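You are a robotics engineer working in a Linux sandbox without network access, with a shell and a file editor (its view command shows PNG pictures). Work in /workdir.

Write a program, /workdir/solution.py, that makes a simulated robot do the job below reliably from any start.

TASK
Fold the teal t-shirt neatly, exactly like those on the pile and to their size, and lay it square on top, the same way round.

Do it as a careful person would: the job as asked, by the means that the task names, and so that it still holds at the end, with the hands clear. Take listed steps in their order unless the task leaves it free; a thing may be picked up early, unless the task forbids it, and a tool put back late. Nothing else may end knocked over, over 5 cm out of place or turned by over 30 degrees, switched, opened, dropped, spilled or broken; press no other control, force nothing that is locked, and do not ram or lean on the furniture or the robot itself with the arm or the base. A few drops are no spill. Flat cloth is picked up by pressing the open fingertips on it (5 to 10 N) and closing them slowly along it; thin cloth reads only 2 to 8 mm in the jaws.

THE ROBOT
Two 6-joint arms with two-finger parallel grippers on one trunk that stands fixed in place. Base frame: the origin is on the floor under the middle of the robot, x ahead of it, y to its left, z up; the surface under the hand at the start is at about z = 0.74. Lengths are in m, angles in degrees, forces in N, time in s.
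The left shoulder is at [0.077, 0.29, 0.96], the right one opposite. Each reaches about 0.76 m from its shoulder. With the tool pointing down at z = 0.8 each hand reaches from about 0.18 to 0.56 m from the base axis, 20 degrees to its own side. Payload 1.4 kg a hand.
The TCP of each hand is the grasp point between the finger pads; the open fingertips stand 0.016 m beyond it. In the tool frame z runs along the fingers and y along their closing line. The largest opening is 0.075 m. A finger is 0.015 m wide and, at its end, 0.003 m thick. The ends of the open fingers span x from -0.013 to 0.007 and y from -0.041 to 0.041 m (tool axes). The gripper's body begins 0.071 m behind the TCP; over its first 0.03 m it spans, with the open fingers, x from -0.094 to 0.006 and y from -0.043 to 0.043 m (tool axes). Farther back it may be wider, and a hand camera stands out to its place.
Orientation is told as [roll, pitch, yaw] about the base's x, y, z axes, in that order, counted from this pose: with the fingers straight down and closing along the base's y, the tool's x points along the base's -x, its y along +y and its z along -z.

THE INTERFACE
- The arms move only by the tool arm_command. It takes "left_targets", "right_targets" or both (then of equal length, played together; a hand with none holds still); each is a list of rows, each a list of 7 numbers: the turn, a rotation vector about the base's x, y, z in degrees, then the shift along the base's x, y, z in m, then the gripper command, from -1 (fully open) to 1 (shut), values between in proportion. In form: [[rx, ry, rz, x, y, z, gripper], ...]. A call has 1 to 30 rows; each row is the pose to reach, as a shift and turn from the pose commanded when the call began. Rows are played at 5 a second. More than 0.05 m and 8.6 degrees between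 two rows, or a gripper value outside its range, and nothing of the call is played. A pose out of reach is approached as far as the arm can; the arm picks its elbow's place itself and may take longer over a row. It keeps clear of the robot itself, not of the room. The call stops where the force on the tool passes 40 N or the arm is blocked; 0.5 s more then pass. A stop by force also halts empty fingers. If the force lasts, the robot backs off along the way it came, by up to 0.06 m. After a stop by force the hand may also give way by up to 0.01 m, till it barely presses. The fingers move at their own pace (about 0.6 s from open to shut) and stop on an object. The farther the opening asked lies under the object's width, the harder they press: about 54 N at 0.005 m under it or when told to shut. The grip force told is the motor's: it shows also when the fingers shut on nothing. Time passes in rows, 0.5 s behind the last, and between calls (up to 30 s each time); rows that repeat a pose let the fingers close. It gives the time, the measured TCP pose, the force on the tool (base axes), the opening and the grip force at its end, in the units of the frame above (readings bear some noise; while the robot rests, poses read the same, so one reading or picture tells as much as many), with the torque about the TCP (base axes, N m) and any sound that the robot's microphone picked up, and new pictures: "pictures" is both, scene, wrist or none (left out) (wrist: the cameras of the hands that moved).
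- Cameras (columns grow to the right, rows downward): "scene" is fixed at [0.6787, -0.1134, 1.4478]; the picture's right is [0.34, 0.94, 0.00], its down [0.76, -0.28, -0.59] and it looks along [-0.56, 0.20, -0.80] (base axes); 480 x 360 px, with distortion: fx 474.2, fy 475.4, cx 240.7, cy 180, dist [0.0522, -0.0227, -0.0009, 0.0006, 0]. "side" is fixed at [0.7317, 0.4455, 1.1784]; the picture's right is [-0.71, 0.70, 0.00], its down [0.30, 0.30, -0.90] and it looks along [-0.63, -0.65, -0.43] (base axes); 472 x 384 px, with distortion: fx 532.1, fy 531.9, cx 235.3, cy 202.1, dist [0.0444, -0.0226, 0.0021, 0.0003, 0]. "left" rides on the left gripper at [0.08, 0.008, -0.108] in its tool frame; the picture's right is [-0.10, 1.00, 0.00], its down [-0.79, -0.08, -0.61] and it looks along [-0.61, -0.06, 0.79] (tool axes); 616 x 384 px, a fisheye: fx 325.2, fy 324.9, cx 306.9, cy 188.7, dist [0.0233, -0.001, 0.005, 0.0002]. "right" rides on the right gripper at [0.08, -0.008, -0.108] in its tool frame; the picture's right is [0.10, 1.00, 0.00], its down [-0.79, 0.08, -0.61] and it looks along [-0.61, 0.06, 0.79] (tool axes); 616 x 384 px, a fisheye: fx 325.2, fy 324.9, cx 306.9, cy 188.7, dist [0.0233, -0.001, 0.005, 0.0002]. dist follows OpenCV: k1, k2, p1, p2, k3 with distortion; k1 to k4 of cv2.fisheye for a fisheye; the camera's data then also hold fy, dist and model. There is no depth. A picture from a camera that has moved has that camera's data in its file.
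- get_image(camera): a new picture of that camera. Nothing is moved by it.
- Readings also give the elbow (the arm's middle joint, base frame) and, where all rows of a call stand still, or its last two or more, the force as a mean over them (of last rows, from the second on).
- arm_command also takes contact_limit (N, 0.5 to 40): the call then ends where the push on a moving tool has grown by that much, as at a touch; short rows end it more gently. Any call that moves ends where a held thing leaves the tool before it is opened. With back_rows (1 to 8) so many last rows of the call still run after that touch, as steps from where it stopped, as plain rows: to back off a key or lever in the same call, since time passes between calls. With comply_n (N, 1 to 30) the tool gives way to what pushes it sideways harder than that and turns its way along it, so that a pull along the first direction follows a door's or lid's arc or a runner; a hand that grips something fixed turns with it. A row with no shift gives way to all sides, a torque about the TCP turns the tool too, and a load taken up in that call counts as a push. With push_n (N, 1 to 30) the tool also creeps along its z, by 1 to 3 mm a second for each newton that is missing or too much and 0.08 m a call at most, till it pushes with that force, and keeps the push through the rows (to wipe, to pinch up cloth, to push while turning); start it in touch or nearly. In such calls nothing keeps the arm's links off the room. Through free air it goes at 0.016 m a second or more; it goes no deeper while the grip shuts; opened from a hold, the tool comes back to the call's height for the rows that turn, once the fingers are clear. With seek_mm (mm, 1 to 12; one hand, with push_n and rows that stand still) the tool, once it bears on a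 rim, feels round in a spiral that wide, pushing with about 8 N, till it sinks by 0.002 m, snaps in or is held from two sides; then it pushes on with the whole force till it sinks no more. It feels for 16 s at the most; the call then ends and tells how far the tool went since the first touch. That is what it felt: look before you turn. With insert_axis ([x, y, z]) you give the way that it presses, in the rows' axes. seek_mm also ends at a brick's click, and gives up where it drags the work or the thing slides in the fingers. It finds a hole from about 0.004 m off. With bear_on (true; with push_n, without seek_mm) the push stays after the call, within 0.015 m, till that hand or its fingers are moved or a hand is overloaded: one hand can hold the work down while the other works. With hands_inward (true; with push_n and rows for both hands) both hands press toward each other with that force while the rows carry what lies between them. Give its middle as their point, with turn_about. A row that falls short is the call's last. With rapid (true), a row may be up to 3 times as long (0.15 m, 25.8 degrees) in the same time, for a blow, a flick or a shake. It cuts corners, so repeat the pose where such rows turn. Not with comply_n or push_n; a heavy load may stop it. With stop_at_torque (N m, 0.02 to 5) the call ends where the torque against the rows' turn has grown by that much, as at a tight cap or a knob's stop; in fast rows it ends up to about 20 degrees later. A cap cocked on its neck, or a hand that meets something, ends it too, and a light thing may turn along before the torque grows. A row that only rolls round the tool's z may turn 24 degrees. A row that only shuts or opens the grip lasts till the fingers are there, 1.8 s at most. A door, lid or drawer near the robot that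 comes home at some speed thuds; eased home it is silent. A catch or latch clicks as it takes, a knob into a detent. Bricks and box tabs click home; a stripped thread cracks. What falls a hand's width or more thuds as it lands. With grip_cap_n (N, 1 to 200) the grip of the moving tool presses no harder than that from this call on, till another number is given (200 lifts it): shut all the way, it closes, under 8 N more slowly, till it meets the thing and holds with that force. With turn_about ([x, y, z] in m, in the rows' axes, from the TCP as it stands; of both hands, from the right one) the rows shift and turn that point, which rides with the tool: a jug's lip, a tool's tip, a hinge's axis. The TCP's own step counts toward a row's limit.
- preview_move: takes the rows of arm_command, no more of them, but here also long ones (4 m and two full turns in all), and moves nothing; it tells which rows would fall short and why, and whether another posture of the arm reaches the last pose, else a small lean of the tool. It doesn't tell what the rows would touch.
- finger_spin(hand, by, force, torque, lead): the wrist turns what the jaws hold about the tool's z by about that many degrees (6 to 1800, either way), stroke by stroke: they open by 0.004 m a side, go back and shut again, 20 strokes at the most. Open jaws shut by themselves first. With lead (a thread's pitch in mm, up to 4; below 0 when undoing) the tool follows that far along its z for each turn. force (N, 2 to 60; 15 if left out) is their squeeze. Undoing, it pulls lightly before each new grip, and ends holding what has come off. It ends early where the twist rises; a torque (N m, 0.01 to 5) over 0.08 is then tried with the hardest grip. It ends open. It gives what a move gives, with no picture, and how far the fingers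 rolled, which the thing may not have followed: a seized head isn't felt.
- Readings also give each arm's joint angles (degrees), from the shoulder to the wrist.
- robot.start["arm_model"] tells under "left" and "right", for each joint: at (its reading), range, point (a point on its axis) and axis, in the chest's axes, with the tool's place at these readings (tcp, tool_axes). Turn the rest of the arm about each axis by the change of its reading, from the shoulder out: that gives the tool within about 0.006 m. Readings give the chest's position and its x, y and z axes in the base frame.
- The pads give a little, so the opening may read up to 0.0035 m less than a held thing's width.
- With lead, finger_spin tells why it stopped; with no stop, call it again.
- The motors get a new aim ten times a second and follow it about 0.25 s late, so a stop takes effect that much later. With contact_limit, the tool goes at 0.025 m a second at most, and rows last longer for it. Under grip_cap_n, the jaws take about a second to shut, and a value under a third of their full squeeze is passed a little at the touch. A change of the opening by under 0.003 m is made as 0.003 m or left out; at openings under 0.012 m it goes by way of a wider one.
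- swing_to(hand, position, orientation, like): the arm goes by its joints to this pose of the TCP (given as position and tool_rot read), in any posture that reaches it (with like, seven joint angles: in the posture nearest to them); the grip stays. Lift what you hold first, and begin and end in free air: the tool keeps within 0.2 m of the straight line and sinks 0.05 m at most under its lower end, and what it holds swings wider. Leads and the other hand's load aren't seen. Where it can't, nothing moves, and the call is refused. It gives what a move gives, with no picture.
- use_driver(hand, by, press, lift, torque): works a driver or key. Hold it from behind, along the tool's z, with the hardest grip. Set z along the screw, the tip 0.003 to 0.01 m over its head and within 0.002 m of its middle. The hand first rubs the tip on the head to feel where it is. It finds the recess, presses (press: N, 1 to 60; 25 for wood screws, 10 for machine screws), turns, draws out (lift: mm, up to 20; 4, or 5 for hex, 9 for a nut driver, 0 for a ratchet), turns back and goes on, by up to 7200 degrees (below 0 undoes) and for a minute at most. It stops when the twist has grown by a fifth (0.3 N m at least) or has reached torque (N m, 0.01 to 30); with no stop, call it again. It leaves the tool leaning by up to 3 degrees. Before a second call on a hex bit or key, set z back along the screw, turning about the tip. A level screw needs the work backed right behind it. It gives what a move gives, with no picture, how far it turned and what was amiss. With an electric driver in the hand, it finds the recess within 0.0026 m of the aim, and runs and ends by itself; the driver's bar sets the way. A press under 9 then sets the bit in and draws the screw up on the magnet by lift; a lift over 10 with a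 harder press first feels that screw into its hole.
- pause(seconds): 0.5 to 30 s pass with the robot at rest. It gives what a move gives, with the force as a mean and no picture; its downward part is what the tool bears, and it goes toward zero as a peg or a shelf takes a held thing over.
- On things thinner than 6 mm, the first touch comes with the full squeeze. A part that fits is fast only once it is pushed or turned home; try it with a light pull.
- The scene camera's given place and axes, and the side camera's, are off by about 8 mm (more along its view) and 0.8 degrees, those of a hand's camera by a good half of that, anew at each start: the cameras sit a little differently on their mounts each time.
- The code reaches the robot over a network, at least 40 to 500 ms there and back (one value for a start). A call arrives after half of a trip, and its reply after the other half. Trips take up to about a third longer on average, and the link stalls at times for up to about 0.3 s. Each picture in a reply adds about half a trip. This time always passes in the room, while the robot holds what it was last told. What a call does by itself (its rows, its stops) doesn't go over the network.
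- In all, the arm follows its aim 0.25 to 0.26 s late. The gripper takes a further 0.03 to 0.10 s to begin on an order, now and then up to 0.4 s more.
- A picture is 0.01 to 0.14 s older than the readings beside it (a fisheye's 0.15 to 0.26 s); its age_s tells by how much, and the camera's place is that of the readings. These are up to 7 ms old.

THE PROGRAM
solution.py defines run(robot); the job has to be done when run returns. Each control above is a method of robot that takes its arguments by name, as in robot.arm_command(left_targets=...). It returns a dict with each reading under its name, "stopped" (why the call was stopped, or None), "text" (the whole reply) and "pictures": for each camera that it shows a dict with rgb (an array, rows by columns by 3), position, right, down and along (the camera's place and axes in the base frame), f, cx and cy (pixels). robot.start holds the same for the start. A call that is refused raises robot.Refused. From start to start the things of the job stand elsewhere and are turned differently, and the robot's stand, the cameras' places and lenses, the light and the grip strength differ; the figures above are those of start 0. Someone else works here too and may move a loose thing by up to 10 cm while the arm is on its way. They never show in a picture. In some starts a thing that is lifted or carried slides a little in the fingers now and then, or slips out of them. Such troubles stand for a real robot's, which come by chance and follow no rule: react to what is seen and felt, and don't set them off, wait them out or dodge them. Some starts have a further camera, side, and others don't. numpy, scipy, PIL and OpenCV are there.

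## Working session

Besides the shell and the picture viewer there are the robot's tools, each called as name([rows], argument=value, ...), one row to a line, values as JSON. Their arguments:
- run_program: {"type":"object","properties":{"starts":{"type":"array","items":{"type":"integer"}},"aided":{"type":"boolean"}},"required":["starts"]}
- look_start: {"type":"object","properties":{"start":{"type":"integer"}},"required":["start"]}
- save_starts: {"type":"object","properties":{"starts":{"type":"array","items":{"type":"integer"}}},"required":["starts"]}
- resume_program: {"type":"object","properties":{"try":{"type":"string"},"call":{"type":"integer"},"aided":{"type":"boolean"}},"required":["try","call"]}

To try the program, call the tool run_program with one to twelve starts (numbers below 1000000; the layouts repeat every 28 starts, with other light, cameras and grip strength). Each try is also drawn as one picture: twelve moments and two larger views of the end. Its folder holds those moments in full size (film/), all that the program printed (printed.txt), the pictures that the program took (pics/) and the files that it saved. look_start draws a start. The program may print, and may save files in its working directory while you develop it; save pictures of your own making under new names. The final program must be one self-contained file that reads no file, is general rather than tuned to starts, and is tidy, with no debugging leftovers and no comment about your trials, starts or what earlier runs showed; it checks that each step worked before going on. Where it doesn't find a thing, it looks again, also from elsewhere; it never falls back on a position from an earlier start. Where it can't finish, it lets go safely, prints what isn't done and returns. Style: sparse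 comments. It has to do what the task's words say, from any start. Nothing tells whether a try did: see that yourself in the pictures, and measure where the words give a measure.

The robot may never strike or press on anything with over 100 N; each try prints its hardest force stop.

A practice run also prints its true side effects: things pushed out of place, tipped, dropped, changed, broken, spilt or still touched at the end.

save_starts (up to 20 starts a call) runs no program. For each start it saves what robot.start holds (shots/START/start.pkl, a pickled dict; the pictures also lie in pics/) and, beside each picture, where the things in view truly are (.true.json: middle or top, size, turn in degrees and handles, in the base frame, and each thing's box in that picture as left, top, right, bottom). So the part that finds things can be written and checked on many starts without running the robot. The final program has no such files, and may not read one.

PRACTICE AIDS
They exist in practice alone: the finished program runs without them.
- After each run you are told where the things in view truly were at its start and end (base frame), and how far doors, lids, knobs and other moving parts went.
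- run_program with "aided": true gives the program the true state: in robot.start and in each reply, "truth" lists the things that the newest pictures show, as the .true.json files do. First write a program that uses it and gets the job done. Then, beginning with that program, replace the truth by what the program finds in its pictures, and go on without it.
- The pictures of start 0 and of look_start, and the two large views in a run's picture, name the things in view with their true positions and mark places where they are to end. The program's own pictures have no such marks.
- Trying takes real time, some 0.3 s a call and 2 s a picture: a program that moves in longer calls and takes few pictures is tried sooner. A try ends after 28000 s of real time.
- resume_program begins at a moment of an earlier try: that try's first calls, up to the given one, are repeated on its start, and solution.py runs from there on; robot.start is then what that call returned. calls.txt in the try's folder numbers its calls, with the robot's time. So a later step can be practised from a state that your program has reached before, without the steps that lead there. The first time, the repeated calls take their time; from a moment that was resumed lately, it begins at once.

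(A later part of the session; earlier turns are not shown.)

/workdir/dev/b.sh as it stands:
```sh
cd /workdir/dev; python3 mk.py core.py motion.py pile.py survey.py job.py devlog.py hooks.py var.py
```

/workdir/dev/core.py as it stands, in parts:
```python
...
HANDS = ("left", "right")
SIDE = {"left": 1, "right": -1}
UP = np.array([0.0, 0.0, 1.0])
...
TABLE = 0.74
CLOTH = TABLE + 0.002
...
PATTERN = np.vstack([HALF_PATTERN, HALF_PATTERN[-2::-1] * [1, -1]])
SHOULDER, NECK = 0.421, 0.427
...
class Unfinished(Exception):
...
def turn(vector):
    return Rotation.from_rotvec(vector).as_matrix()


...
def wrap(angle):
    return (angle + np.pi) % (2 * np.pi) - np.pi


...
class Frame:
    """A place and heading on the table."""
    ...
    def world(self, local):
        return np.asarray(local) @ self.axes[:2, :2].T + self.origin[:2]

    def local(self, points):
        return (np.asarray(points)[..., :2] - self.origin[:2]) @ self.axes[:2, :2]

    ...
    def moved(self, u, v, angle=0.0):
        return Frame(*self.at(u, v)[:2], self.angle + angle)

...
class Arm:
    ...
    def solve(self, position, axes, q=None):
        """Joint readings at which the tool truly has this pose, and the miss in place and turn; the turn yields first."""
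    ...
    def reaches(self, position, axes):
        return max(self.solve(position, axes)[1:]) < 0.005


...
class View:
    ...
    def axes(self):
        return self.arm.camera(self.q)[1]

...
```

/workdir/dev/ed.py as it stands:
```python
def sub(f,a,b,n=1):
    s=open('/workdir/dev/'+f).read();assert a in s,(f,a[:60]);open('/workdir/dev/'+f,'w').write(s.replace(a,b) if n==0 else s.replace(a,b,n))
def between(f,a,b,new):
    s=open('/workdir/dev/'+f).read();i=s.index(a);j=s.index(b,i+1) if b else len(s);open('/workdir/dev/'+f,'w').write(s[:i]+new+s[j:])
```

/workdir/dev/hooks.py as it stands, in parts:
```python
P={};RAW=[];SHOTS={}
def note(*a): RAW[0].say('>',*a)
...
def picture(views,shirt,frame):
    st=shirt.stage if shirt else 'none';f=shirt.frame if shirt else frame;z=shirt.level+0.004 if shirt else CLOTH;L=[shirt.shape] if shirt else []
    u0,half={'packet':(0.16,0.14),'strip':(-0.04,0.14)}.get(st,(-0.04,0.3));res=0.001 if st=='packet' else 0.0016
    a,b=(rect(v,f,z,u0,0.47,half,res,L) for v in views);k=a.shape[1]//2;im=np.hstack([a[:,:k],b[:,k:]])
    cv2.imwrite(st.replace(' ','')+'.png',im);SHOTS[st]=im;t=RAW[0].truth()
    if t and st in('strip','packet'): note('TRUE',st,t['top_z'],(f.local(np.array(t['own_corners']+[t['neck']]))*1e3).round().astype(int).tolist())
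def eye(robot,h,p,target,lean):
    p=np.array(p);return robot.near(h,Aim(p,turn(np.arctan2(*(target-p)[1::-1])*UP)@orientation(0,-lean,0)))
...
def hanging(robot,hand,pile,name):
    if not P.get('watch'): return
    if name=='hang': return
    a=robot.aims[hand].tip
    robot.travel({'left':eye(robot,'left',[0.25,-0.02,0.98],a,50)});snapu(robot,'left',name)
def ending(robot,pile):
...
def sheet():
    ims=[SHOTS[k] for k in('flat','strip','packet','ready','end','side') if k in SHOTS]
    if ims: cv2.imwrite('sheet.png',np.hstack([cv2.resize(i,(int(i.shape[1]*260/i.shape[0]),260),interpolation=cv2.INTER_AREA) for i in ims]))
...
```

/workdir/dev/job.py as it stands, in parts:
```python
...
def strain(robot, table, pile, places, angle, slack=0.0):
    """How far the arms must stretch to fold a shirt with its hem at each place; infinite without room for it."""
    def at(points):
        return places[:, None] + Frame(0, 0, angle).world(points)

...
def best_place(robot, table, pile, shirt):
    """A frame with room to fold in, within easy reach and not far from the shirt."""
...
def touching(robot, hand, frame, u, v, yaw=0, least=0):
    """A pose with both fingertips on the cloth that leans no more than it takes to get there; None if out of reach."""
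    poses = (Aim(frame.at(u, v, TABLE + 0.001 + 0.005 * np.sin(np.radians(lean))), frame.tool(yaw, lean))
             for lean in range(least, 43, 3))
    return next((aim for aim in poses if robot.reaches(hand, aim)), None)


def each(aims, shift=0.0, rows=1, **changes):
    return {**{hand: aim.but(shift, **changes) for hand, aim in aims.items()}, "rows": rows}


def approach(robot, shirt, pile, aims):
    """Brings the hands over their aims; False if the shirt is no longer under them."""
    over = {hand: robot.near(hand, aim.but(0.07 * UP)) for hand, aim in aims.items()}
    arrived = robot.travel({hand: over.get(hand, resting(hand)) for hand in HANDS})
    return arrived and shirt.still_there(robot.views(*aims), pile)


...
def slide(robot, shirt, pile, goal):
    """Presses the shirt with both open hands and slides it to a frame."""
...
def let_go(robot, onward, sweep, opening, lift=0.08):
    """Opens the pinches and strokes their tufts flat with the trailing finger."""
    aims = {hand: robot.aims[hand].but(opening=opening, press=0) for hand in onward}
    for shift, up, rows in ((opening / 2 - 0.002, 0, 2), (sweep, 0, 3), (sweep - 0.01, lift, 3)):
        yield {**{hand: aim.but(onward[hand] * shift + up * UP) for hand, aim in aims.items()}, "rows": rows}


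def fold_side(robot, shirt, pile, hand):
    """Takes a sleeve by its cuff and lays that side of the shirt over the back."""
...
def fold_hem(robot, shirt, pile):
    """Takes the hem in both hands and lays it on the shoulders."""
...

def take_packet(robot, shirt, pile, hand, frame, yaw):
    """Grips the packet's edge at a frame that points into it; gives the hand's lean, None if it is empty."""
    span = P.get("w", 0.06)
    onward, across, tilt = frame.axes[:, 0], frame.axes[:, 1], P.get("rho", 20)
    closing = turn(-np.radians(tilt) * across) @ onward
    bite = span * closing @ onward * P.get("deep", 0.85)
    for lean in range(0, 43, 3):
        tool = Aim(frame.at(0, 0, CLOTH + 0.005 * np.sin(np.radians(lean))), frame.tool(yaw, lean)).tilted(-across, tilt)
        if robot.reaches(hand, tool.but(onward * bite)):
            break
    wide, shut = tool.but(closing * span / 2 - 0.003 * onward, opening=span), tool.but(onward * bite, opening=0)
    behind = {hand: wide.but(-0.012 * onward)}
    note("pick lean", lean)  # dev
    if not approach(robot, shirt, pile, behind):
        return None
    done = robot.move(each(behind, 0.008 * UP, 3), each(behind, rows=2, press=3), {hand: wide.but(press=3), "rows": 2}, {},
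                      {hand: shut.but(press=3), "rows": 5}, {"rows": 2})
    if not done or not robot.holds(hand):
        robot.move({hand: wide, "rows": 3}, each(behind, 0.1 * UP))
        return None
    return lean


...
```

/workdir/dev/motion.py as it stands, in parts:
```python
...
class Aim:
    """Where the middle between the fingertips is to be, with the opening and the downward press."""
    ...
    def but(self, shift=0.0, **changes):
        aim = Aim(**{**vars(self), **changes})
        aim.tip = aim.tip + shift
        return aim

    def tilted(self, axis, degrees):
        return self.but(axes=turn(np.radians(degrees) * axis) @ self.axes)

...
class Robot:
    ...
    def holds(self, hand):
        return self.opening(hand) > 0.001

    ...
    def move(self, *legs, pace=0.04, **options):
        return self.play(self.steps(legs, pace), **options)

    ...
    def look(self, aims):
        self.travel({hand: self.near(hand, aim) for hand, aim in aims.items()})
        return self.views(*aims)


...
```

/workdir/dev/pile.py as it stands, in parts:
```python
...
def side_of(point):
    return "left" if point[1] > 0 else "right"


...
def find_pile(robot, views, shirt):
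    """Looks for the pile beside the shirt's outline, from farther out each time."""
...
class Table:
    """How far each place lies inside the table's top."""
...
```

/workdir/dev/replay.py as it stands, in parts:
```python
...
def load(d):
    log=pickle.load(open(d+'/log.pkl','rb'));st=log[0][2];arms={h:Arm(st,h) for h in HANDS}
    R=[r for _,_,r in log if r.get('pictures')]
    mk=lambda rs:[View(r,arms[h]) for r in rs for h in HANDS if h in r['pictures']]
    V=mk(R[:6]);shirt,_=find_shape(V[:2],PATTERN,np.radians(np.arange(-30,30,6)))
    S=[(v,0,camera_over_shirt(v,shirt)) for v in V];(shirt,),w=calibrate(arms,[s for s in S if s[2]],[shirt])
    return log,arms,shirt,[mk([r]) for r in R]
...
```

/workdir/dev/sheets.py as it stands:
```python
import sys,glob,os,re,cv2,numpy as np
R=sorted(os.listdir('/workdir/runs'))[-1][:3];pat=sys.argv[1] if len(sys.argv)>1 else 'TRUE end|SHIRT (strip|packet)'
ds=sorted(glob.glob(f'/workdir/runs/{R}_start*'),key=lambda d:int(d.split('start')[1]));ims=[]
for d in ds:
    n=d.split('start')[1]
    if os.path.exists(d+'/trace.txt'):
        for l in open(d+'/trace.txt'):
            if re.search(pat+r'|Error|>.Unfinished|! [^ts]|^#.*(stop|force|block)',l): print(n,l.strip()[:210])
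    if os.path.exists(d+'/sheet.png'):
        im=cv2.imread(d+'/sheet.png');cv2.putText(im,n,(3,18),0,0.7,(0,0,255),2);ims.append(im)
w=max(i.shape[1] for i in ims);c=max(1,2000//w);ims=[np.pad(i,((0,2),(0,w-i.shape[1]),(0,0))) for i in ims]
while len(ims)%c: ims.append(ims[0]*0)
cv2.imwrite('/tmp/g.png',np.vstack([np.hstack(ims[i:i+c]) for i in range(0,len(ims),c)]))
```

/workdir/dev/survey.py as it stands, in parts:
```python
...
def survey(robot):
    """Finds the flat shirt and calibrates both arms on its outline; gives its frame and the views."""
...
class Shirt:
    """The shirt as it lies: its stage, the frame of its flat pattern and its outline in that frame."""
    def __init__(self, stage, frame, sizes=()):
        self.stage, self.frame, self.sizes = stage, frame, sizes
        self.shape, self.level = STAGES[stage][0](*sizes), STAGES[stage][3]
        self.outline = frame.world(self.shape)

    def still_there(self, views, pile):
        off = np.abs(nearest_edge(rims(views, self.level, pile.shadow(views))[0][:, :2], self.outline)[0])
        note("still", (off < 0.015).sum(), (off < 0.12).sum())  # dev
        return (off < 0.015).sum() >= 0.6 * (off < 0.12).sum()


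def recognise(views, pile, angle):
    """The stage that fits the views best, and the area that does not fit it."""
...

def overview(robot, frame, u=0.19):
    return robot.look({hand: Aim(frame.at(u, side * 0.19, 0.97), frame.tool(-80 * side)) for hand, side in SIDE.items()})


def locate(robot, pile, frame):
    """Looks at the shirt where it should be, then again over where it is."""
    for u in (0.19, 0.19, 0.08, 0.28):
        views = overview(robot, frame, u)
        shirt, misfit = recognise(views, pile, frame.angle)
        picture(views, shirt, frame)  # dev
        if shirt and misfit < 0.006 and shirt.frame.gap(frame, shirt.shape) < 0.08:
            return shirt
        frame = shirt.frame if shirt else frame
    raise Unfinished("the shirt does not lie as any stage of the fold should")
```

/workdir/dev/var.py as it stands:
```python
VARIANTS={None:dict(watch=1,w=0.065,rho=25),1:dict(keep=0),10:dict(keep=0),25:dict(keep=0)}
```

View /tmp/a.png

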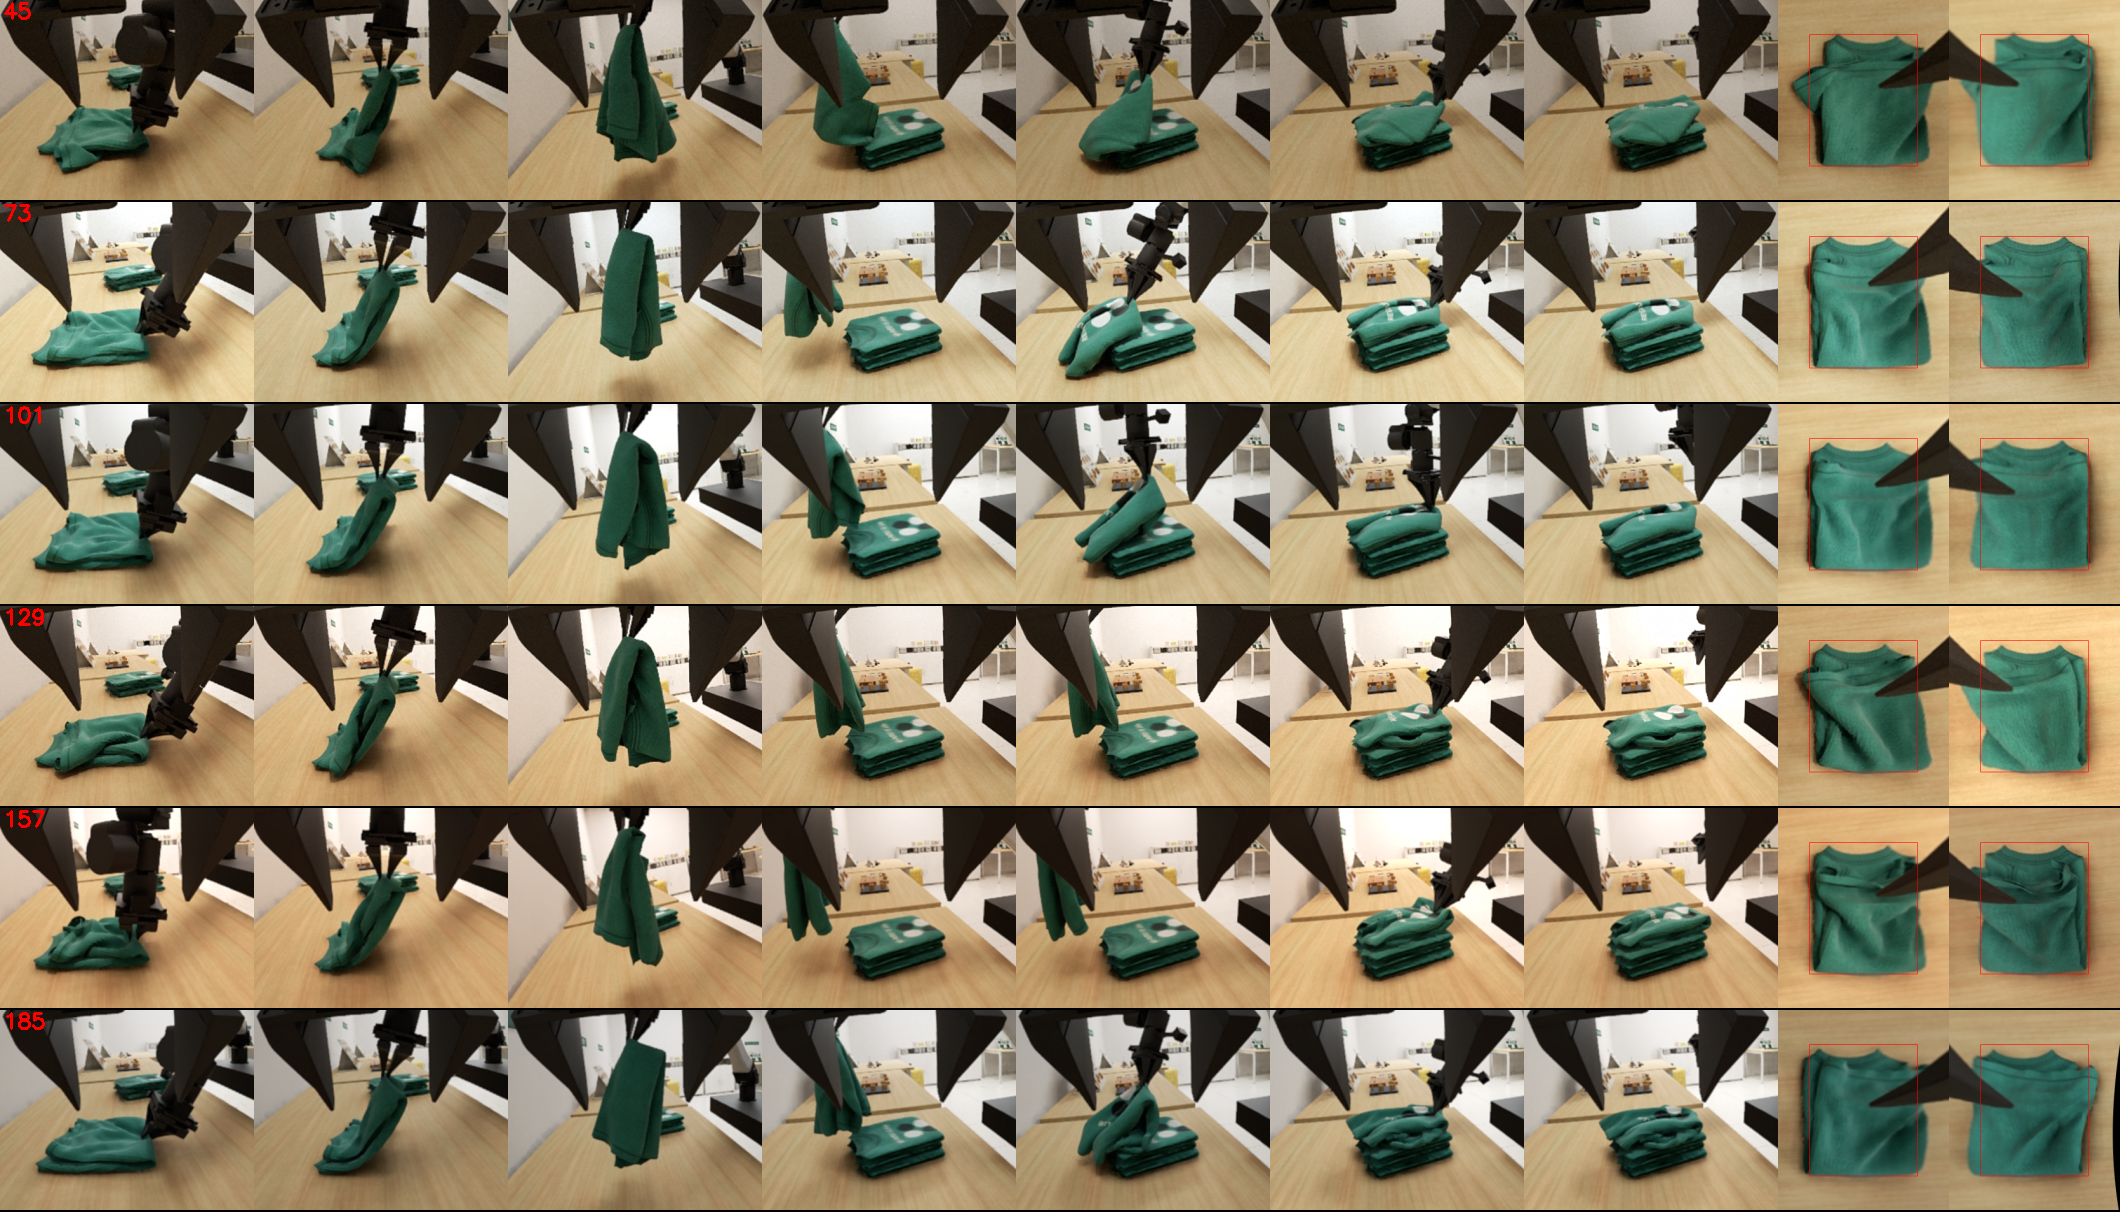

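```bash
cd /workdir/dev && cp job.py old/job_021.py && python3 - <<'E'
from ed import *
between('survey.py','def overview','def locate','''def overview(robot, point):
    frame = Frame(*point[:2], 0)
    return robot.look({hand: Aim(frame.at(0, side * 0.19, 0.97), frame.tool(-80 * side)) for hand, side in SIDE.items()})


''')
between('survey.py','def locate',None,'''def locate(robot, pile, expected):
    """Looks at the shirt where it should be, then again over where it is."""
    for ahead in (-0.03, -0.03, -0.12, 0.06):
        views = overview(robot, expected.middle + [ahead, 0, 0])
        shirt, misfit = recognise(views, pile, expected.frame.angle)
        picture(views, shirt, expected.frame)  # dev
        if shirt and misfit < 0.006 and np.linalg.norm(shirt.middle - expected.middle) < 0.13:
            return shirt
        expected = shirt or expected
    raise Unfinished("the shirt does not lie as any stage of the fold should")
''')
sub('survey.py','''        self.outline = frame.world(self.shape)
''','''        self.outline = frame.world(self.shape)
        self.centre = (self.shape[0, 0] + NECK) / 2
        self.middle = frame.at(self.centre, 0)

    def placed(self, middle, angle):
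        return Shirt(self.stage, Frame(*middle[:2], angle).moved(-self.centre, 0), self.sizes)
''')
between('job.py','def take_packet',None,'''def edge_of(shirt, side):
    """A frame at the middle of the packet's left or right edge that points into it, and the packet's width."""
    half = (shirt.sizes[1] + shirt.sizes[2]) / 2
    return shirt.frame.moved(shirt.centre + P.get("gu", 0), side * half, -side * np.pi / 2), 2 * half


def shove(robot, shirt, pile, hand, goal):
    """Presses the packet with one open hand and slides it, turning it on the way."""
    way, spin = goal.middle - shirt.middle, goal.frame.angle - shirt.frame.angle
    spot = shirt.frame.local(shirt.middle + way * P.get("lead", 0.04) / max(np.linalg.norm(way), 0.1) * (abs(spin) < 1))
    frames = [shirt.placed(shirt.middle + t * way, shirt.frame.angle + t * spin).frame for t in np.linspace(0, 1, 7)]
    arm = robot.arms[hand]

    def cost(yaw):
        path = [touching(robot, hand, frame, *spot, yaw) for frame in frames]
        if None in path:
            return np.inf, None
        rolls = np.array([arm.solve(aim.tcp, aim.axes)[0][5] for aim in path])
        return max(aim.axes[2, 2] for aim in path) + 0.1 * np.abs(rolls).max() + 9 * (np.abs(np.diff(rolls)).max() > 1.5), path

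    path = min((cost(yaw) for yaw in range(-180, 180, 15)), key=lambda pair: pair[0])[1]
    note("shove", (way * 1e3).round(), np.degrees(spin).round(), path and [int(np.degrees(np.arccos(-a.axes[2, 2]))) for a in path])  # dev
    if path is None:
        raise Unfinished("the folded shirt lies out of reach")
    path = [aim.but(P.get("thick", 0.008) * UP) for aim in path]
    if approach(robot, shirt, pile, {hand: path[0]}):
        force = P.get("pf", 5)
        robot.move({hand: path[0].but(0.02 * UP), "rows": 2}, {hand: path[0].but(press=force), "rows": 3}, {},
                   *[{hand: aim.but(press=force)} for aim in path[1:]], {}, pace=0.02)
        now = robot.aims[hand].but(press=0)
        robot.move({hand: now.but(0.01 * UP), "rows": 2}, {hand: now.but(0.09 * UP)})


def take_edge(robot, shirt, pile, frames, yaws, least=0):
    """Grips the packet's edge at frames that point into it; gives the hands' leans, None if one is empty."""
    span, behind, wide, shut, leans = P.get("w", 0.06), {}, {}, {}, {}
    for hand, frame in frames.items():
        onward, across = frame.axes[:, 0], frame.axes[:, 1]
        for tilt, lean in ((tilt, lean) for tilt in range(P.get("rho", 20), -1, -5) for lean in range(least, 43, 3)):
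            closing = turn(-np.radians(tilt) * across) @ onward
            bite = span * closing @ onward * P.get("deep", 0.85)
            tool = Aim(frame.at(0, 0, CLOTH + 0.005 * np.sin(np.radians(lean))), frame.tool(yaws[hand], lean)).tilted(-across, tilt)
            if robot.reaches(hand, tool) and robot.reaches(hand, tool.but(onward * bite)):
                break
        else:
            raise Unfinished("the folded shirt lies out of reach")
        wide[hand], shut[hand] = tool.but(closing * span / 2 - 0.003 * onward, opening=span), tool.but(onward * bite, opening=0)
        behind[hand], leans[hand] = wide[hand].but(-0.012 * onward), lean
        note("pick", hand, tilt, lean)  # dev
    if not approach(robot, shirt, pile, behind):
        return None
    done = robot.move(each(behind, 0.008 * UP, 3), each(behind, rows=2, press=3), each(wide, rows=2, press=3), {},
                      each(shut, rows=5, press=3), {"rows": 2})
    if done and all(robot.holds(hand) for hand in frames):
        return leans
    robot.move(each(wide, rows=3), each(behind, 0.1 * UP))
    return None


def trailing(robot, hand, frame, yaw, lean, u, z, wanted, floor=TABLE):
    """A pose over a frame's axis that the hand reaches, tilted along that axis as near to the wanted angle as can be."""
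    choices = sorted(((tilt, more) for tilt in range(-60, 71, 5) for more in range(-40, 41, 5)),
                     key=lambda c: abs(c[0] - wanted) + 2 * abs(c[1]))
    aims = (Aim(frame.at(u, 0, z), frame.tool(yaw, lean + more), 0).tilted(-frame.axes[:, 1], tilt) for tilt, more in choices)
    aim = next((aim for aim in aims if robot.reaches(hand, aim, floor)), None)
    if aim is None:
        raise Unfinished(f"the {hand} hand cannot reach {frame.at(u, 0, z).round(2)}")
    return aim


def turn_over(robot, shirt, pile):
    """Lifts the packet by the corners of its fold and lays it on its other face."""
    crease, low = shirt.sizes[:2]
    across = {hand: side * (low - P.get("cin", 0.025)) for hand, side in SIDE.items()}
    frames = {hand: shirt.frame.moved(crease, v) for hand, v in across.items()}
    yaws = {hand: -90 * side for hand, side in SIDE.items()}
    if not take_edge(robot, shirt, pile, frames, yaws, 33):
        return shirt
    goal = shirt.placed([P.get("tx", 0.42), P.get("ty", -0.03)], np.pi)
    legs = [{hand: trailing(robot, hand, frames[hand], yaws[hand], 33, u, TABLE + z, tilt) for hand in HANDS} for u, z, tilt in ((0.04, 0.03, 20), (0.03, 0.13, 15))]
    frames = {hand: goal.frame.moved(crease, -v) for hand, v in across.items()}
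    legs += [{hand: trailing(robot, hand, frames[hand], -yaws[hand], 33, u, TABLE + z, tilt) for hand in HANDS}
             for u, z, tilt in ((0.18, .24, 0), (.25, .24, 0), (.25, .20, 5), (.20, .13, 15), (.13, .06, 20), (.07, .035, 20), (.015, .02, 20))]
    robot.move(*legs)
    robot.move(*let_go(robot, dict.fromkeys(HANDS, -goal.frame.axes[:, 0]), 0.04, 0.035))
    return goal


def haul(robot, shirt, pile, hand, flip=False):
    """Drags the packet by its edge up onto the pile."""
    side = SIDE[hand]
    frame, width = edge_of(shirt, -side if flip else side)
    yaw = -90 * side if flip else 90 * side
    leans = take_edge(robot, shirt, pile, {hand: frame}, {hand: yaw})
    if not leans:
        return False
    lean, goal = leans[hand], pile.frame.moved(pile.size[0] / 2 + P.get("gu", 0), side * width / 2, -side * np.pi / 2)
    first = P.get("over", [(.05, .03, 20), (.07, .09, 20), (.13, .14, 10), (.20, .15, -5), (.26, .135, -20)]) if flip else [(.04, .03, 20), (.03, .07, 25)]
    path = [trailing(robot, hand, frame, yaw, lean, u, TABLE + z, tilt) for u, z, tilt in first]
    path += [trailing(robot, hand, goal, 90 * side, lean, u, pile.top + z, tilt, pile.top)
             for u, z, tilt in P.get("up", [(.20, .06, 35), (.14, .055, 35), (.08, .04, 35), (.015, .025, 35)])]
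    if P.get("watch"):  # dev
        robot.move(*[{hand: aim} for aim in path[:-3]], pace=P.get("pace", 0.03))  # dev
        hanging(robot, hand, pile, "ready")  # dev
        path = path[-3:]  # dev
    robot.move(*[{hand: aim} for aim in path], pace=P.get("pace", 0.03))
    robot.move(*let_go(robot, {hand: -goal.axes[:, 0]}, 0.03, 0.035, 0.06))
    return True


def carry(robot, shirt, pile):
    hand, plan = side_of(pile.middle), P.get("plan", "W")
    beside = pile.frame.at(pile.size[0] / 2, -SIDE[hand] * P.get("gap", 0.25))
    if plan == "U":
        goal = shirt.placed(beside, pile.frame.angle)
        shove(robot, shirt, pile, hand, goal)
        return haul(robot, locate(robot, pile, goal), pile, hand, True)
    if plan == "A":
        goal = shirt.placed([0.42, -0.03], 0)
        shove(robot, shirt, pile, hand, goal)
    else:
        goal = turn_over(robot, shirt, pile)
    shirt = locate(robot, pile, goal)
    goal = shirt.placed(beside, shirt.frame.angle - np.pi + wrap(2 * (pile.frame.angle - shirt.frame.angle)) / 2)
    shove(robot, shirt, pile, hand, goal)
    shirt = locate(robot, pile, goal)
    if plan == "A":
        shirt = shirt.placed(shirt.middle, shirt.frame.angle + np.pi)
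    return haul(robot, shirt, pile, hand)


def fold_and_stack(robot):
    frame, views = survey(robot)
    pile = find_pile(robot, views, frame.world(PATTERN))
    table = Table(views, frame.world(PATTERN))
    slides, shirt = 0, Shirt("flat", frame)
    for _ in range(9):
        shirt = locate(robot, pile, shirt)
        frame = shirt.frame
        least, goal = best_place(robot, table, pile, shirt)
        cost = strain(robot, table, pile, frame.origin[None, :2], frame.angle, 0.012)[0]
        note("SHIRT", shirt.stage, (frame.origin[:2] * 1e3).round(), np.degrees(frame.angle).round(1), (np.array(shirt.sizes) * 1e3).round(), round(cost, 3), round(least, 3))  # dev
        if shirt.stage == "flat" and cost > least + 0.015 and slides < 3:
            slide(robot, shirt, pile, goal)
            shirt, slides = Shirt("flat", goal), slides + 1
        elif shirt.stage in ("flat", "one side"):
            fold_side(robot, shirt, pile, "left" if shirt.stage == "flat" else "right")
        elif shirt.stage == "strip":
            fold_hem(robot, shirt, pile)
        elif P.get("stop") or carry(robot, shirt, pile):
            if not P.get("stop"): ending(robot, pile)  # dev
            break
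''')
sub('hooks.py',"cv2.imwrite(st.replace(' ','')+'.png',im);SHOTS[st]=im;","SHOTS[st+'+'*sum(k.startswith(st) for k in SHOTS)*(st=='packet')]=im;")
sub('hooks.py',"('flat','strip','packet','ready','end','side')","('strip','packet','packet+','packet++','packet+++','ready','end','side')")
sub('hooks.py',"eye(robot,'left',[0.25,-0.02,0.98],a,50)","eye(robot,'left',[0.5,0.05,0.92],a,50)")
open('var.py','w').write('VARIANTS={None:dict(watch=1),45:dict(plan="A"),73:dict(plan="A",pf=3),101:dict(plan="U"),129:dict(plan="U",rho=10),157:dict(plan="W"),185:dict(plan="W",pf=3)}\n')
E
./b.sh
```

```text
40 keys
```

run_program(starts=[45,73,101,129,157,185], aided=true)

```text
start 45: the program ran to its end; ended at 123 s after 46 calls; force stops 0; side effects: none; picture: runs/022_start45/film.png
truly, at the start (base frame, m): teal t-shirt middle [0.448, 0.002, 0.742], its own corners (two of the hem, then the upper outer ends) [[0.203, -0.143, 0.742], [0.232, 0.189, 0.742], [0.585, 0.243, 0.743], [0.54, -0.259, 0.743]], the middle of its top edge [0.65, -0.016, 0.742], 100% lying open; folded teal t-shirt middle [0.407, -0.444, 0.792], turned -76.0 degrees; folded teal t-shirt middle [0.419, -0.44, 0.771], turned -75.0 degrees; folded teal t-shirt middle [0.412, -0.434, 0.75], turned -77.0 degrees
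truly, at the end (base frame, m): teal t-shirt middle [0.563, 0.004, 0.753], its own corners (two of the hem, then the upper outer ends) [[0.634, -0.066, 0.781], [0.649, 0.065, 0.772], [0.593, 0.0, 0.75], [0.59, 0.055, 0.754]], the middle of its top edge [0.677, -0.002, 0.742], 26% lying open; folded teal t-shirt middle [0.407, -0.444, 0.792], turned -76.0 degrees; folded teal t-shirt middle [0.419, -0.44, 0.771], turned -75.0 degrees; folded teal t-shirt middle [0.412, -0.434, 0.75], turned -77.0 degrees
solution.py:953: RuntimeWarning: invalid value encountered in arccos
  note("shove", (way * 1e3).round(), np.degrees(spin).round(), path and [int(np.degrees(np.arccos(-a.axes[2, 2]))) for a in path])  # dev
ValueError: cannot convert float NaN to integer

start 73: the program ran to its end; ended at 195 s after 74 calls; force stops 0; side effects: none; picture: runs/022_start73/film.png
truly, at the start (base frame, m): teal t-shirt middle [0.448, 0.002, 0.742], its own corners (two of the hem, then the upper outer ends) [[0.203, -0.143, 0.742], [0.232, 0.189, 0.742], [0.585, 0.243, 0.743], [0.54, -0.259, 0.743]], the middle of its top edge [0.65, -0.016, 0.742], 100% lying open; folded teal t-shirt middle [0.407, -0.444, 0.792], turned -76.0 degrees; folded teal t-shirt middle [0.419, -0.44, 0.771], turned -75.0 degrees; folded teal t-shirt middle [0.412, -0.434, 0.75], turned -77.0 degrees
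truly, at the end (base frame, m): teal t-shirt middle [0.416, -0.44, 0.814], its own corners (two of the hem, then the upper outer ends) [[0.307, -0.389, 0.829], [0.335, -0.513, 0.828], [0.387, -0.451, 0.818], [0.408, -0.477, 0.814]], the middle of its top edge [0.308, -0.463, 0.804], 27% lying open; folded teal t-shirt middle [0.419, -0.44, 0.771], turned -75.0 degrees; folded teal t-shirt middle [0.41, -0.456, 0.792], turned -77.0 degrees; folded teal t-shirt middle [0.412, -0.435, 0.75], turned -77.0 degrees

start 101: the program ran to its end; ended at 182 s after 67 calls; force stops 0; side effects: none; picture: runs/022_start101/film.png
truly, at the start (base frame, m): teal t-shirt middle [0.448, 0.002, 0.742], its own corners (two of the hem, then the upper outer ends) [[0.203, -0.143, 0.742], [0.232, 0.189, 0.742], [0.585, 0.243, 0.743], [0.54, -0.259, 0.743]], the middle of its top edge [0.65, -0.016, 0.742], 100% lying open; folded teal t-shirt middle [0.407, -0.444, 0.792], turned -76.0 degrees; folded teal t-shirt middle [0.419, -0.44, 0.771], turned -75.0 degrees; folded teal t-shirt middle [0.412, -0.434, 0.75], turned -77.0 degrees
truly, at the end (base frame, m): teal t-shirt middle [0.412, -0.445, 0.814], its own corners (two of the hem, then the upper outer ends) [[0.512, -0.329, 0.79], [0.513, -0.511, 0.805], [0.421, -0.396, 0.812], [0.437, -0.491, 0.817]], the middle of its top edge [0.518, -0.42, 0.808], 28% lying open; folded teal t-shirt middle [0.408, -0.448, 0.792], turned -76.0 degrees; folded teal t-shirt middle [0.419, -0.44, 0.771], turned -75.0 degrees; folded teal t-shirt middle [0.412, -0.435, 0.75], turned -77.0 degrees

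start 129: the program ran to its end; ended at 176 s after 67 calls; force stops 0; side effects: none; picture: runs/022_start129/film.png
truly, at the start (base frame, m): teal t-shirt middle [0.448, 0.002, 0.742], its own corners (two of the hem, then the upper outer ends) [[0.203, -0.143, 0.742], [0.232, 0.189, 0.742], [0.585, 0.243, 0.743], [0.54, -0.259, 0.743]], the middle of its top edge [0.65, -0.016, 0.742], 100% lying open; folded teal t-shirt middle [0.407, -0.444, 0.792], turned -76.0 degrees; folded teal t-shirt middle [0.419, -0.44, 0.771], turned -75.0 degrees; folded teal t-shirt middle [0.412, -0.434, 0.75], turned -77.0 degrees
truly, at the end (base frame, m): teal t-shirt middle [0.399, -0.438, 0.814], its own corners (two of the hem, then the upper outer ends) [[0.475, -0.338, 0.803], [0.499, -0.487, 0.805], [0.426, -0.416, 0.818], [0.427, -0.498, 0.816]], the middle of its top edge [0.506, -0.396, 0.804], 27% lying open; folded teal t-shirt middle [0.419, -0.44, 0.771], turned -75.0 degrees; folded teal t-shirt middle [0.412, -0.435, 0.75], turned -77.0 degrees; folded teal t-shirt middle [0.413, -0.463, 0.792], turned -73.0 degrees

start 157: the program ran to its end; ended at 155 s after 54 calls; force stops 0; side effects: none; picture: runs/022_start157/film.png
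truly, at the start (base frame, m): teal t-shirt middle [0.448, 0.002, 0.742], its own corners (two of the hem, then the upper outer ends) [[0.203, -0.143, 0.742], [0.232, 0.189, 0.742], [0.585, 0.243, 0.743], [0.54, -0.259, 0.743]], the middle of its top edge [0.65, -0.016, 0.742], 100% lying open; folded teal t-shirt middle [0.407, -0.444, 0.792], turned -76.0 degrees; folded teal t-shirt middle [0.419, -0.44, 0.771], turned -75.0 degrees; folded teal t-shirt middle [0.412, -0.434, 0.75], turned -77.0 degrees
truly, at the end (base frame, m): teal t-shirt middle [0.556, -0.001, 0.753], its own corners (two of the hem, then the upper outer ends) [[0.636, -0.074, 0.77], [0.641, 0.059, 0.772], [0.581, -0.004, 0.751], [0.585, 0.034, 0.755]], the middle of its top edge [0.672, -0.009, 0.742], 28% lying open; folded teal t-shirt middle [0.407, -0.444, 0.792], turned -76.0 degrees; folded teal t-shirt middle [0.419, -0.44, 0.771], turned -75.0 degrees; folded teal t-shirt middle [0.412, -0.434, 0.75], turned -77.0 degrees
solution.py:953: RuntimeWarning: invalid value encountered in arccos
  note("shove", (way * 1e3).round(), np.degrees(spin).round(), path and [int(np.degrees(np.arccos(-a.axes[2, 2]))) for a in path])  # dev
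ValueError: cannot convert float NaN to integer

start 185: the program ran to its end; ended at 132 s after 50 calls; force stops 0; side effects: prize tee is still touched; picture: runs/022_start185/film.png
truly, at the start (base frame, m): teal t-shirt middle [0.448, 0.002, 0.742], its own corners (two of the hem, then the upper outer ends) [[0.203, -0.143, 0.742], [0.232, 0.189, 0.742], [0.585, 0.243, 0.743], [0.54, -0.259, 0.743]], the middle of its top edge [0.65, -0.016, 0.742], 100% lying open; folded teal t-shirt middle [0.407, -0.444, 0.792], turned -76.0 degrees; folded teal t-shirt middle [0.419, -0.44, 0.771], turned -75.0 degrees; folded teal t-shirt middle [0.412, -0.434, 0.75], turned -77.0 degrees
truly, at the end (base frame, m): teal t-shirt middle [0.438, -0.034, 0.76], its own corners (two of the hem, then the upper outer ends) [[0.37, -0.105, 0.754], [0.388, 0.03, 0.742], [0.383, -0.057, 0.762], [0.391, -0.007, 0.746]], the middle of its top edge [0.321, -0.03, 0.742], 26% lying open; folded teal t-shirt middle [0.412, -0.434, 0.75], turned -77.0 degrees; folded teal t-shirt middle [0.419, -0.44, 0.771], turned -75.0 degrees; folded teal t-shirt middle [0.407, -0.444, 0.792], turned -76.0 degrees
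<run_path>.Unfinished: the left hand cannot reach [0.55 0.04 0.76]
```

```bash
cd /workdir/dev && sed -i 's/np.arccos(-a.axes\[2, 2\])/np.arccos(min(1, -a.axes[2, 2]))/' job.py && python3 sheets.py '^> (TRUE end|pick|shove|SHIRT packet)'; grep -h "^> stages" ../runs/022_start157/trace.txt | tail -3
```

```text
45 > SHIRT packet [233.  16.] -1.9 [226.  89.  92.  -2.] 0.06 0.074
45 ValueError: cannot convert float NaN to integer
73 > SHIRT packet [227.   5.] -1.7 [223.  91.  93.  -0.] inf 0.075
73 > shove [-132.  -26.    0.] 2.0 [14, 8, 6, 0, 0, 0, 0]
73 > shove [-104. -175.    0.] -165.0 [0, 0, 0, 0, 0, 0, 0]
73 > pick right 20 0
73 > TRUE end top 0.838 c [9, 14] neck [-101, 16] cor [[-90, -81], [98, -74], [109, 103], [-92, 103]] own [[-85, 88], [-86, -39], [-21, 10], [-7, -20]] 0.27 pile [-5. 15.] 0.088
101 > SHIRT packet [232.  19.] -3.5 [223.  90.  92.  -3.] inf 0.075
101 > shove [-219. -201.    0.] 18.0 [15, 6, 0, 0, 0, 0, 0]
101 > pick right 20 0
101 > TRUE end top 0.854 c [5, 2] neck [114, 1] cor [[-93, -73], [72, -111], [125, 98], [-79, 97]] own [[130, 90], [87, -87], [25, 47], [18, -49]] 0.28 pile [-7.  6.] 0.032
129 > SHIRT packet [230.  11.] -0.8 [226.  86.  89.  -6.] inf 0.075
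129 > shove [-215. -208.    0.] 15.0 [17, 6, 0, 0, 0, 0, 0]
129 > pick right 10 0
129 > TRUE end top 0.851 c [-6, 28] neck [109, 37] cor [[-106, -46], [96, -52], [114, 106], [-95, 117]] own [[96, 101], [75, -48], [26, 41], [3, -38]] 0.27 pile [-5. 22.] 0.034
157 > SHIRT packet [229.  18.] -3.4 [223.  95.  95.   0.] inf 0.075
157 > pick left 20 33
157 > pick right 20 33
157 ValueError: cannot convert float NaN to integer
185 > SHIRT packet [232.   6.] -1.6 [221.  95.  92.  -0.] 0.059 0.074
185 > pick left 20 33
185 > pick right 20 33
185 <run_path>.Unfinished: the left hand cannot reach [0.55 0.04 0.76]
> stages [('one side', 172), ('strip', 0), ('packet', 203)]
> stages [('packet', 6)]
> stages [('packet', 0)]
```

View /tmp/g.png

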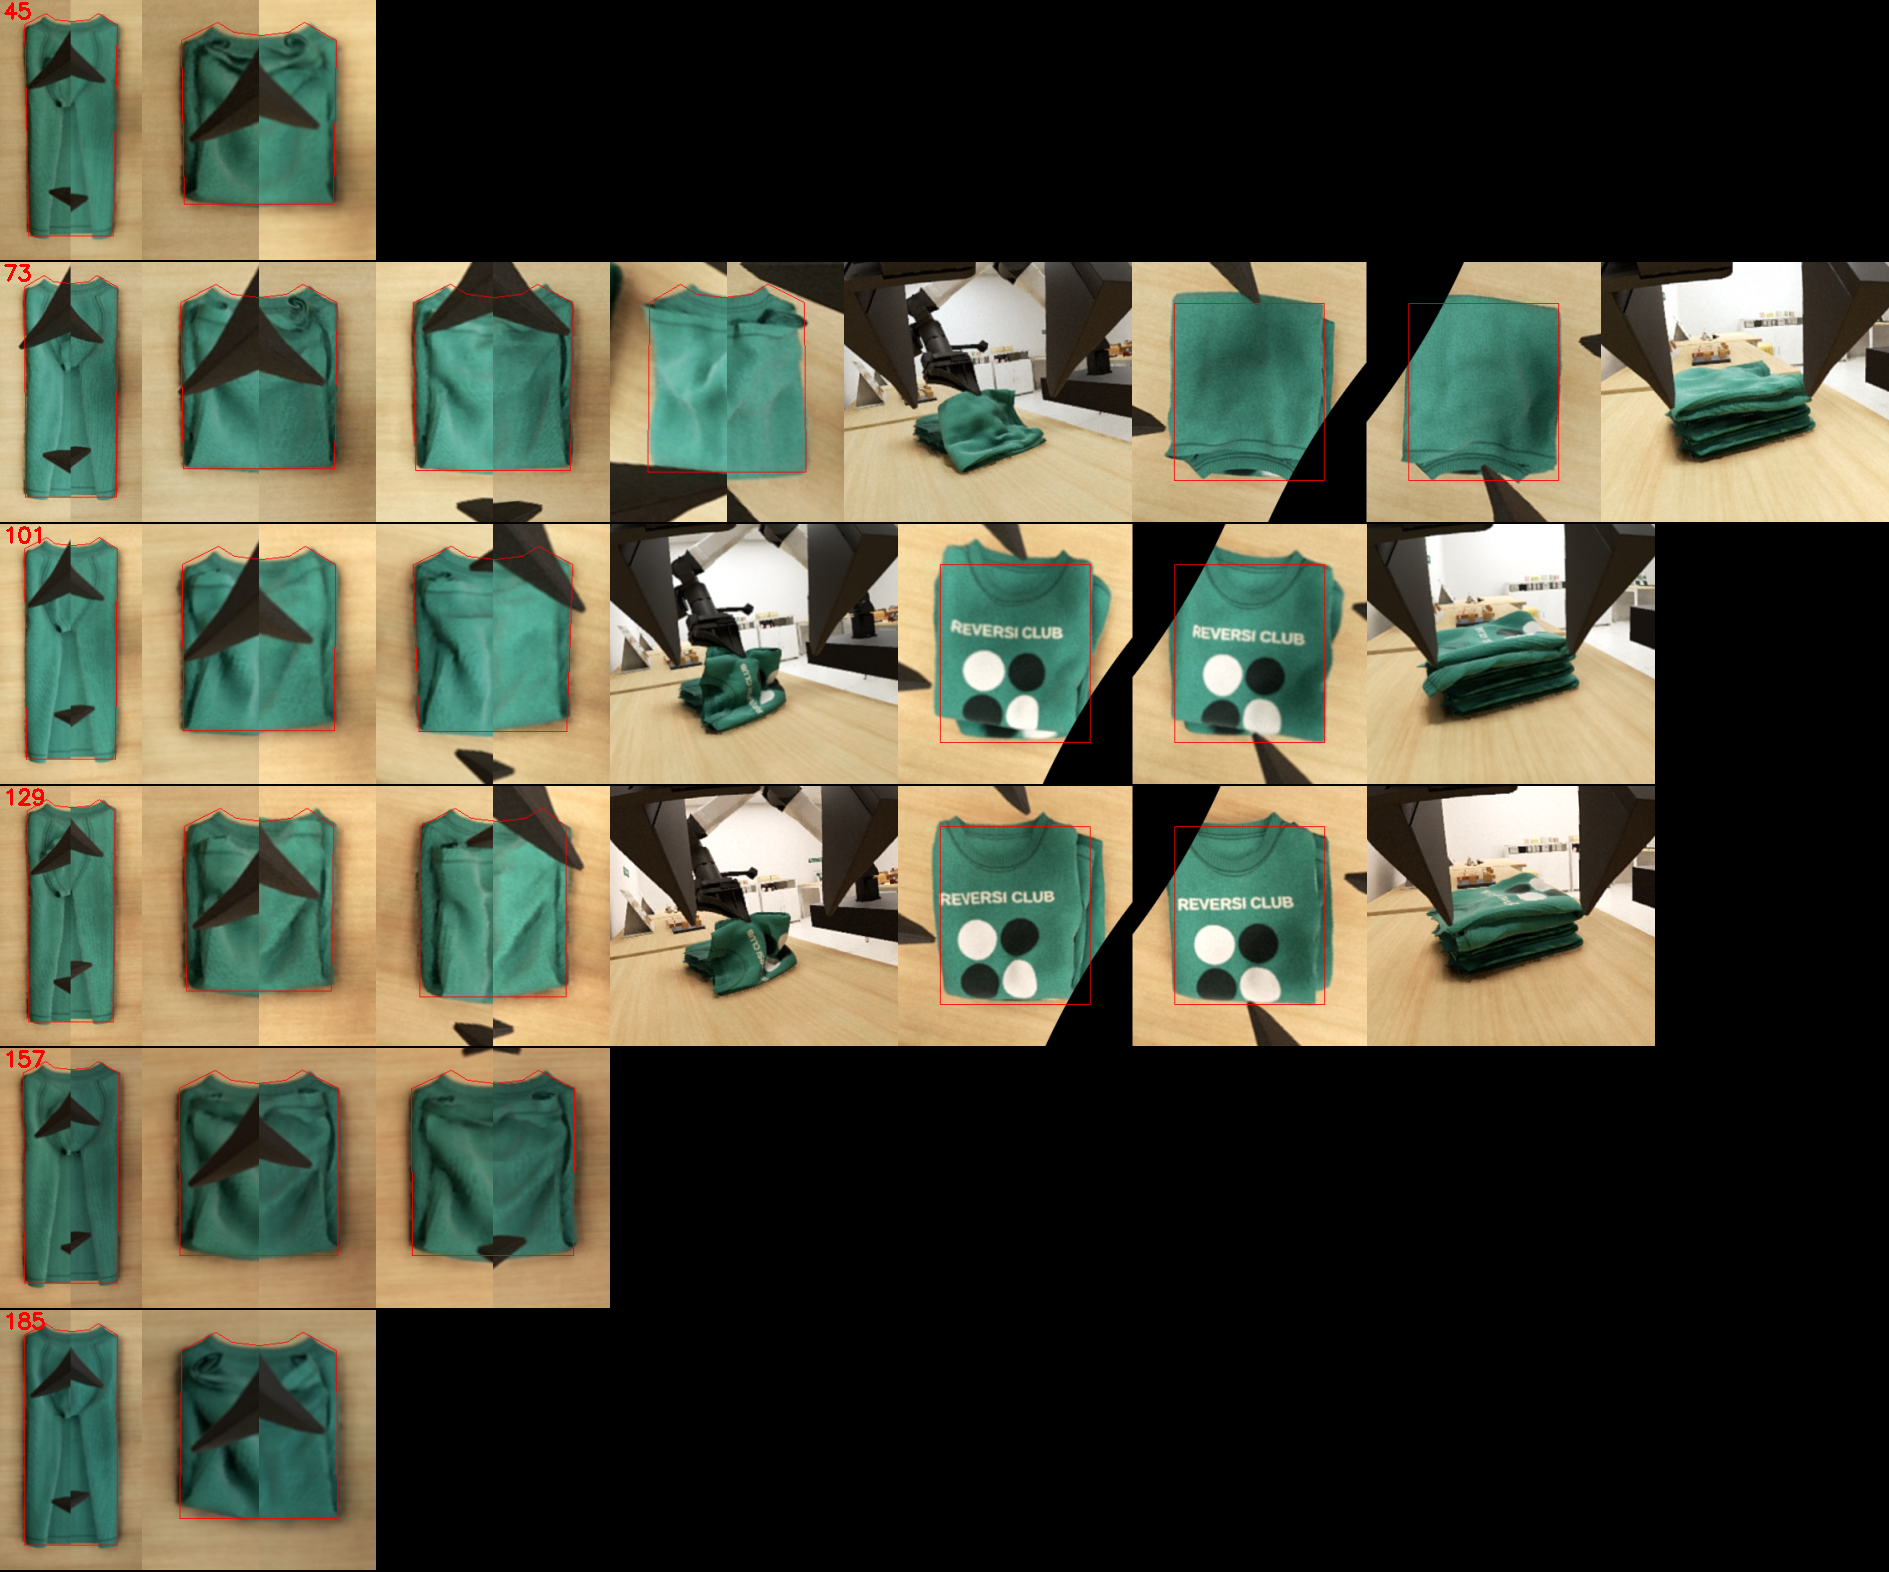

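```bash
cd /workdir/runs && grep -A7 "^> pick right" 022_start157/trace.txt | cut -c1-200;  grep -A5 "^> pick right" 022_start185/trace.txt | cut -c1-200; grep -A12 "^> pick right" 022_start73/trace.txt | cut -c1-200; python3 - <<'E'
import cv2,glob,numpy as np,pickle
L=pickle.load(open('022_start157/log.pkl','rb'));P=[r['pictures'] for n,k,r in L if r.get('pictures')][-2]
a=np.hstack([P[h]['rgb'][:,:,::-1] for h in('left','right')])
b=cv2.imread('022_start185/film.png')[600:,:1232]
cv2.imwrite('/tmp/a.png',np.vstack([a,b]))
E
```

```text
> pick right 20 33
#51 arm_command t=147.1 wall 2  | l n10 [0.476, 0.076, 0.843] F[4, 0, -1] w59.7 g0 | r n10 [0.467, -0.071, 0.842] F[2, 0, 0] w59.7 g0
#52 arm_command t=148.5 wall 2  | l n2 [0.476, 0.076, 0.843] F[2, -1, -1] w59.7 g0 | r n2 [0.466, -0.071, 0.842] F[2, 1, 1] w59.7 g0
> still 174 292
#53 arm_command t=152.4 wall 2  | l n10 [0.53, 0.182, 0.995] F[-6, 1, -2] w74.7 g0 | r n10 [0.524, -0.188, 0.993] F[4, 2, 2] w74.7 g0
#54 arm_command t=153.9 wall 2  | l n2 [0.53, 0.182, 0.995] F[-4, 1, -2] w74.7 g0 | r n2 [0.524, -0.189, 0.993] F[0, 1, 0] w74.7 g0
> stages [('packet', 0)]
> TRUE packet 0.786 [[405, -68], [402, 65], [346, -2], [347, 36], [437, -1]]
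> pick right 20 33
#47 arm_command t=121.3 wall 2  | l n10 [0.477, 0.075, 0.843] F[3, -1, 0] w59.5 g0 | r n10 [0.469, -0.078, 0.841] F[4, 3, -1] w59.7 g0
#48 arm_command t=122.5 wall 2  | l n2 [0.477, 0.075, 0.843] F[3, -1, -1] w59.5 g0 | r n2 [0.468, -0.077, 0.84] F[1, 1, 0] w59.7 g0
> still 195 312
#49 arm_command t=126.6 wall 14  | l n15 [0.506, 0.071, 0.766] F[-4, 2, 5] w6.6 g10 | r n15 [0.498, -0.074, 0.765] F[-4, -1, 4] w7.2 g14
#50 arm_command t=132.0 wall 26  | l n23 [0.519, 0.04, 0.783] F[1, -1, 0] w6.2 g8 | r n23 [0.517, -0.103, 0.782] F[0, 0, 0] w6.7 g10
> pick right 20 0
#60 arm_command t=162.3 wall 3  | l n11 [0.329, 0.301, 0.987] F[4, 0, 2] w75.0 g0 | r n11 [0.39, -0.28, 0.843] F[-6, 0, -1] w60.1 g0
#61 arm_command t=163.3 wall 2  | r n2 [0.39, -0.28, 0.843] F[-3, 0, 0] w60.1 g0
> still 151 159
#62 arm_command t=167.1 wall 17  | r n15 [0.381, -0.253, 0.762] F[4, -2, 5] w7.5 g9
#63 arm_command t=169.3 wall 14  | r n7 [0.382, -0.351, 0.867] F[-3, 2, 0] w7.0 g8
#64 arm_command t=173.3 wall 26  | l n16 [0.513, 0.06, 0.938] F[-9, 2, -2] w75.0 g0
#65 get_image t=None wall 2 
      ! taken
#66 arm_command t=176.0 wall 18  | r n8 [0.426, -0.519, 0.84] F[-8, 5, 0] w7.0 g8
#67 arm_command t=178.3 wall 11  | r n8 [0.427, -0.544, 0.891] F[-2, 1, 0] w35.2 g0
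#68 arm_command t=180.6 wall 1  | r n8 [0.398, -0.458, 1.021] F[6, -2, 2] w75.0 g0
#69 arm_command t=181.7 wall 2  | r n2 [0.398, -0.457, 1.02] F[3, -1, 0] w75.0 g0
```

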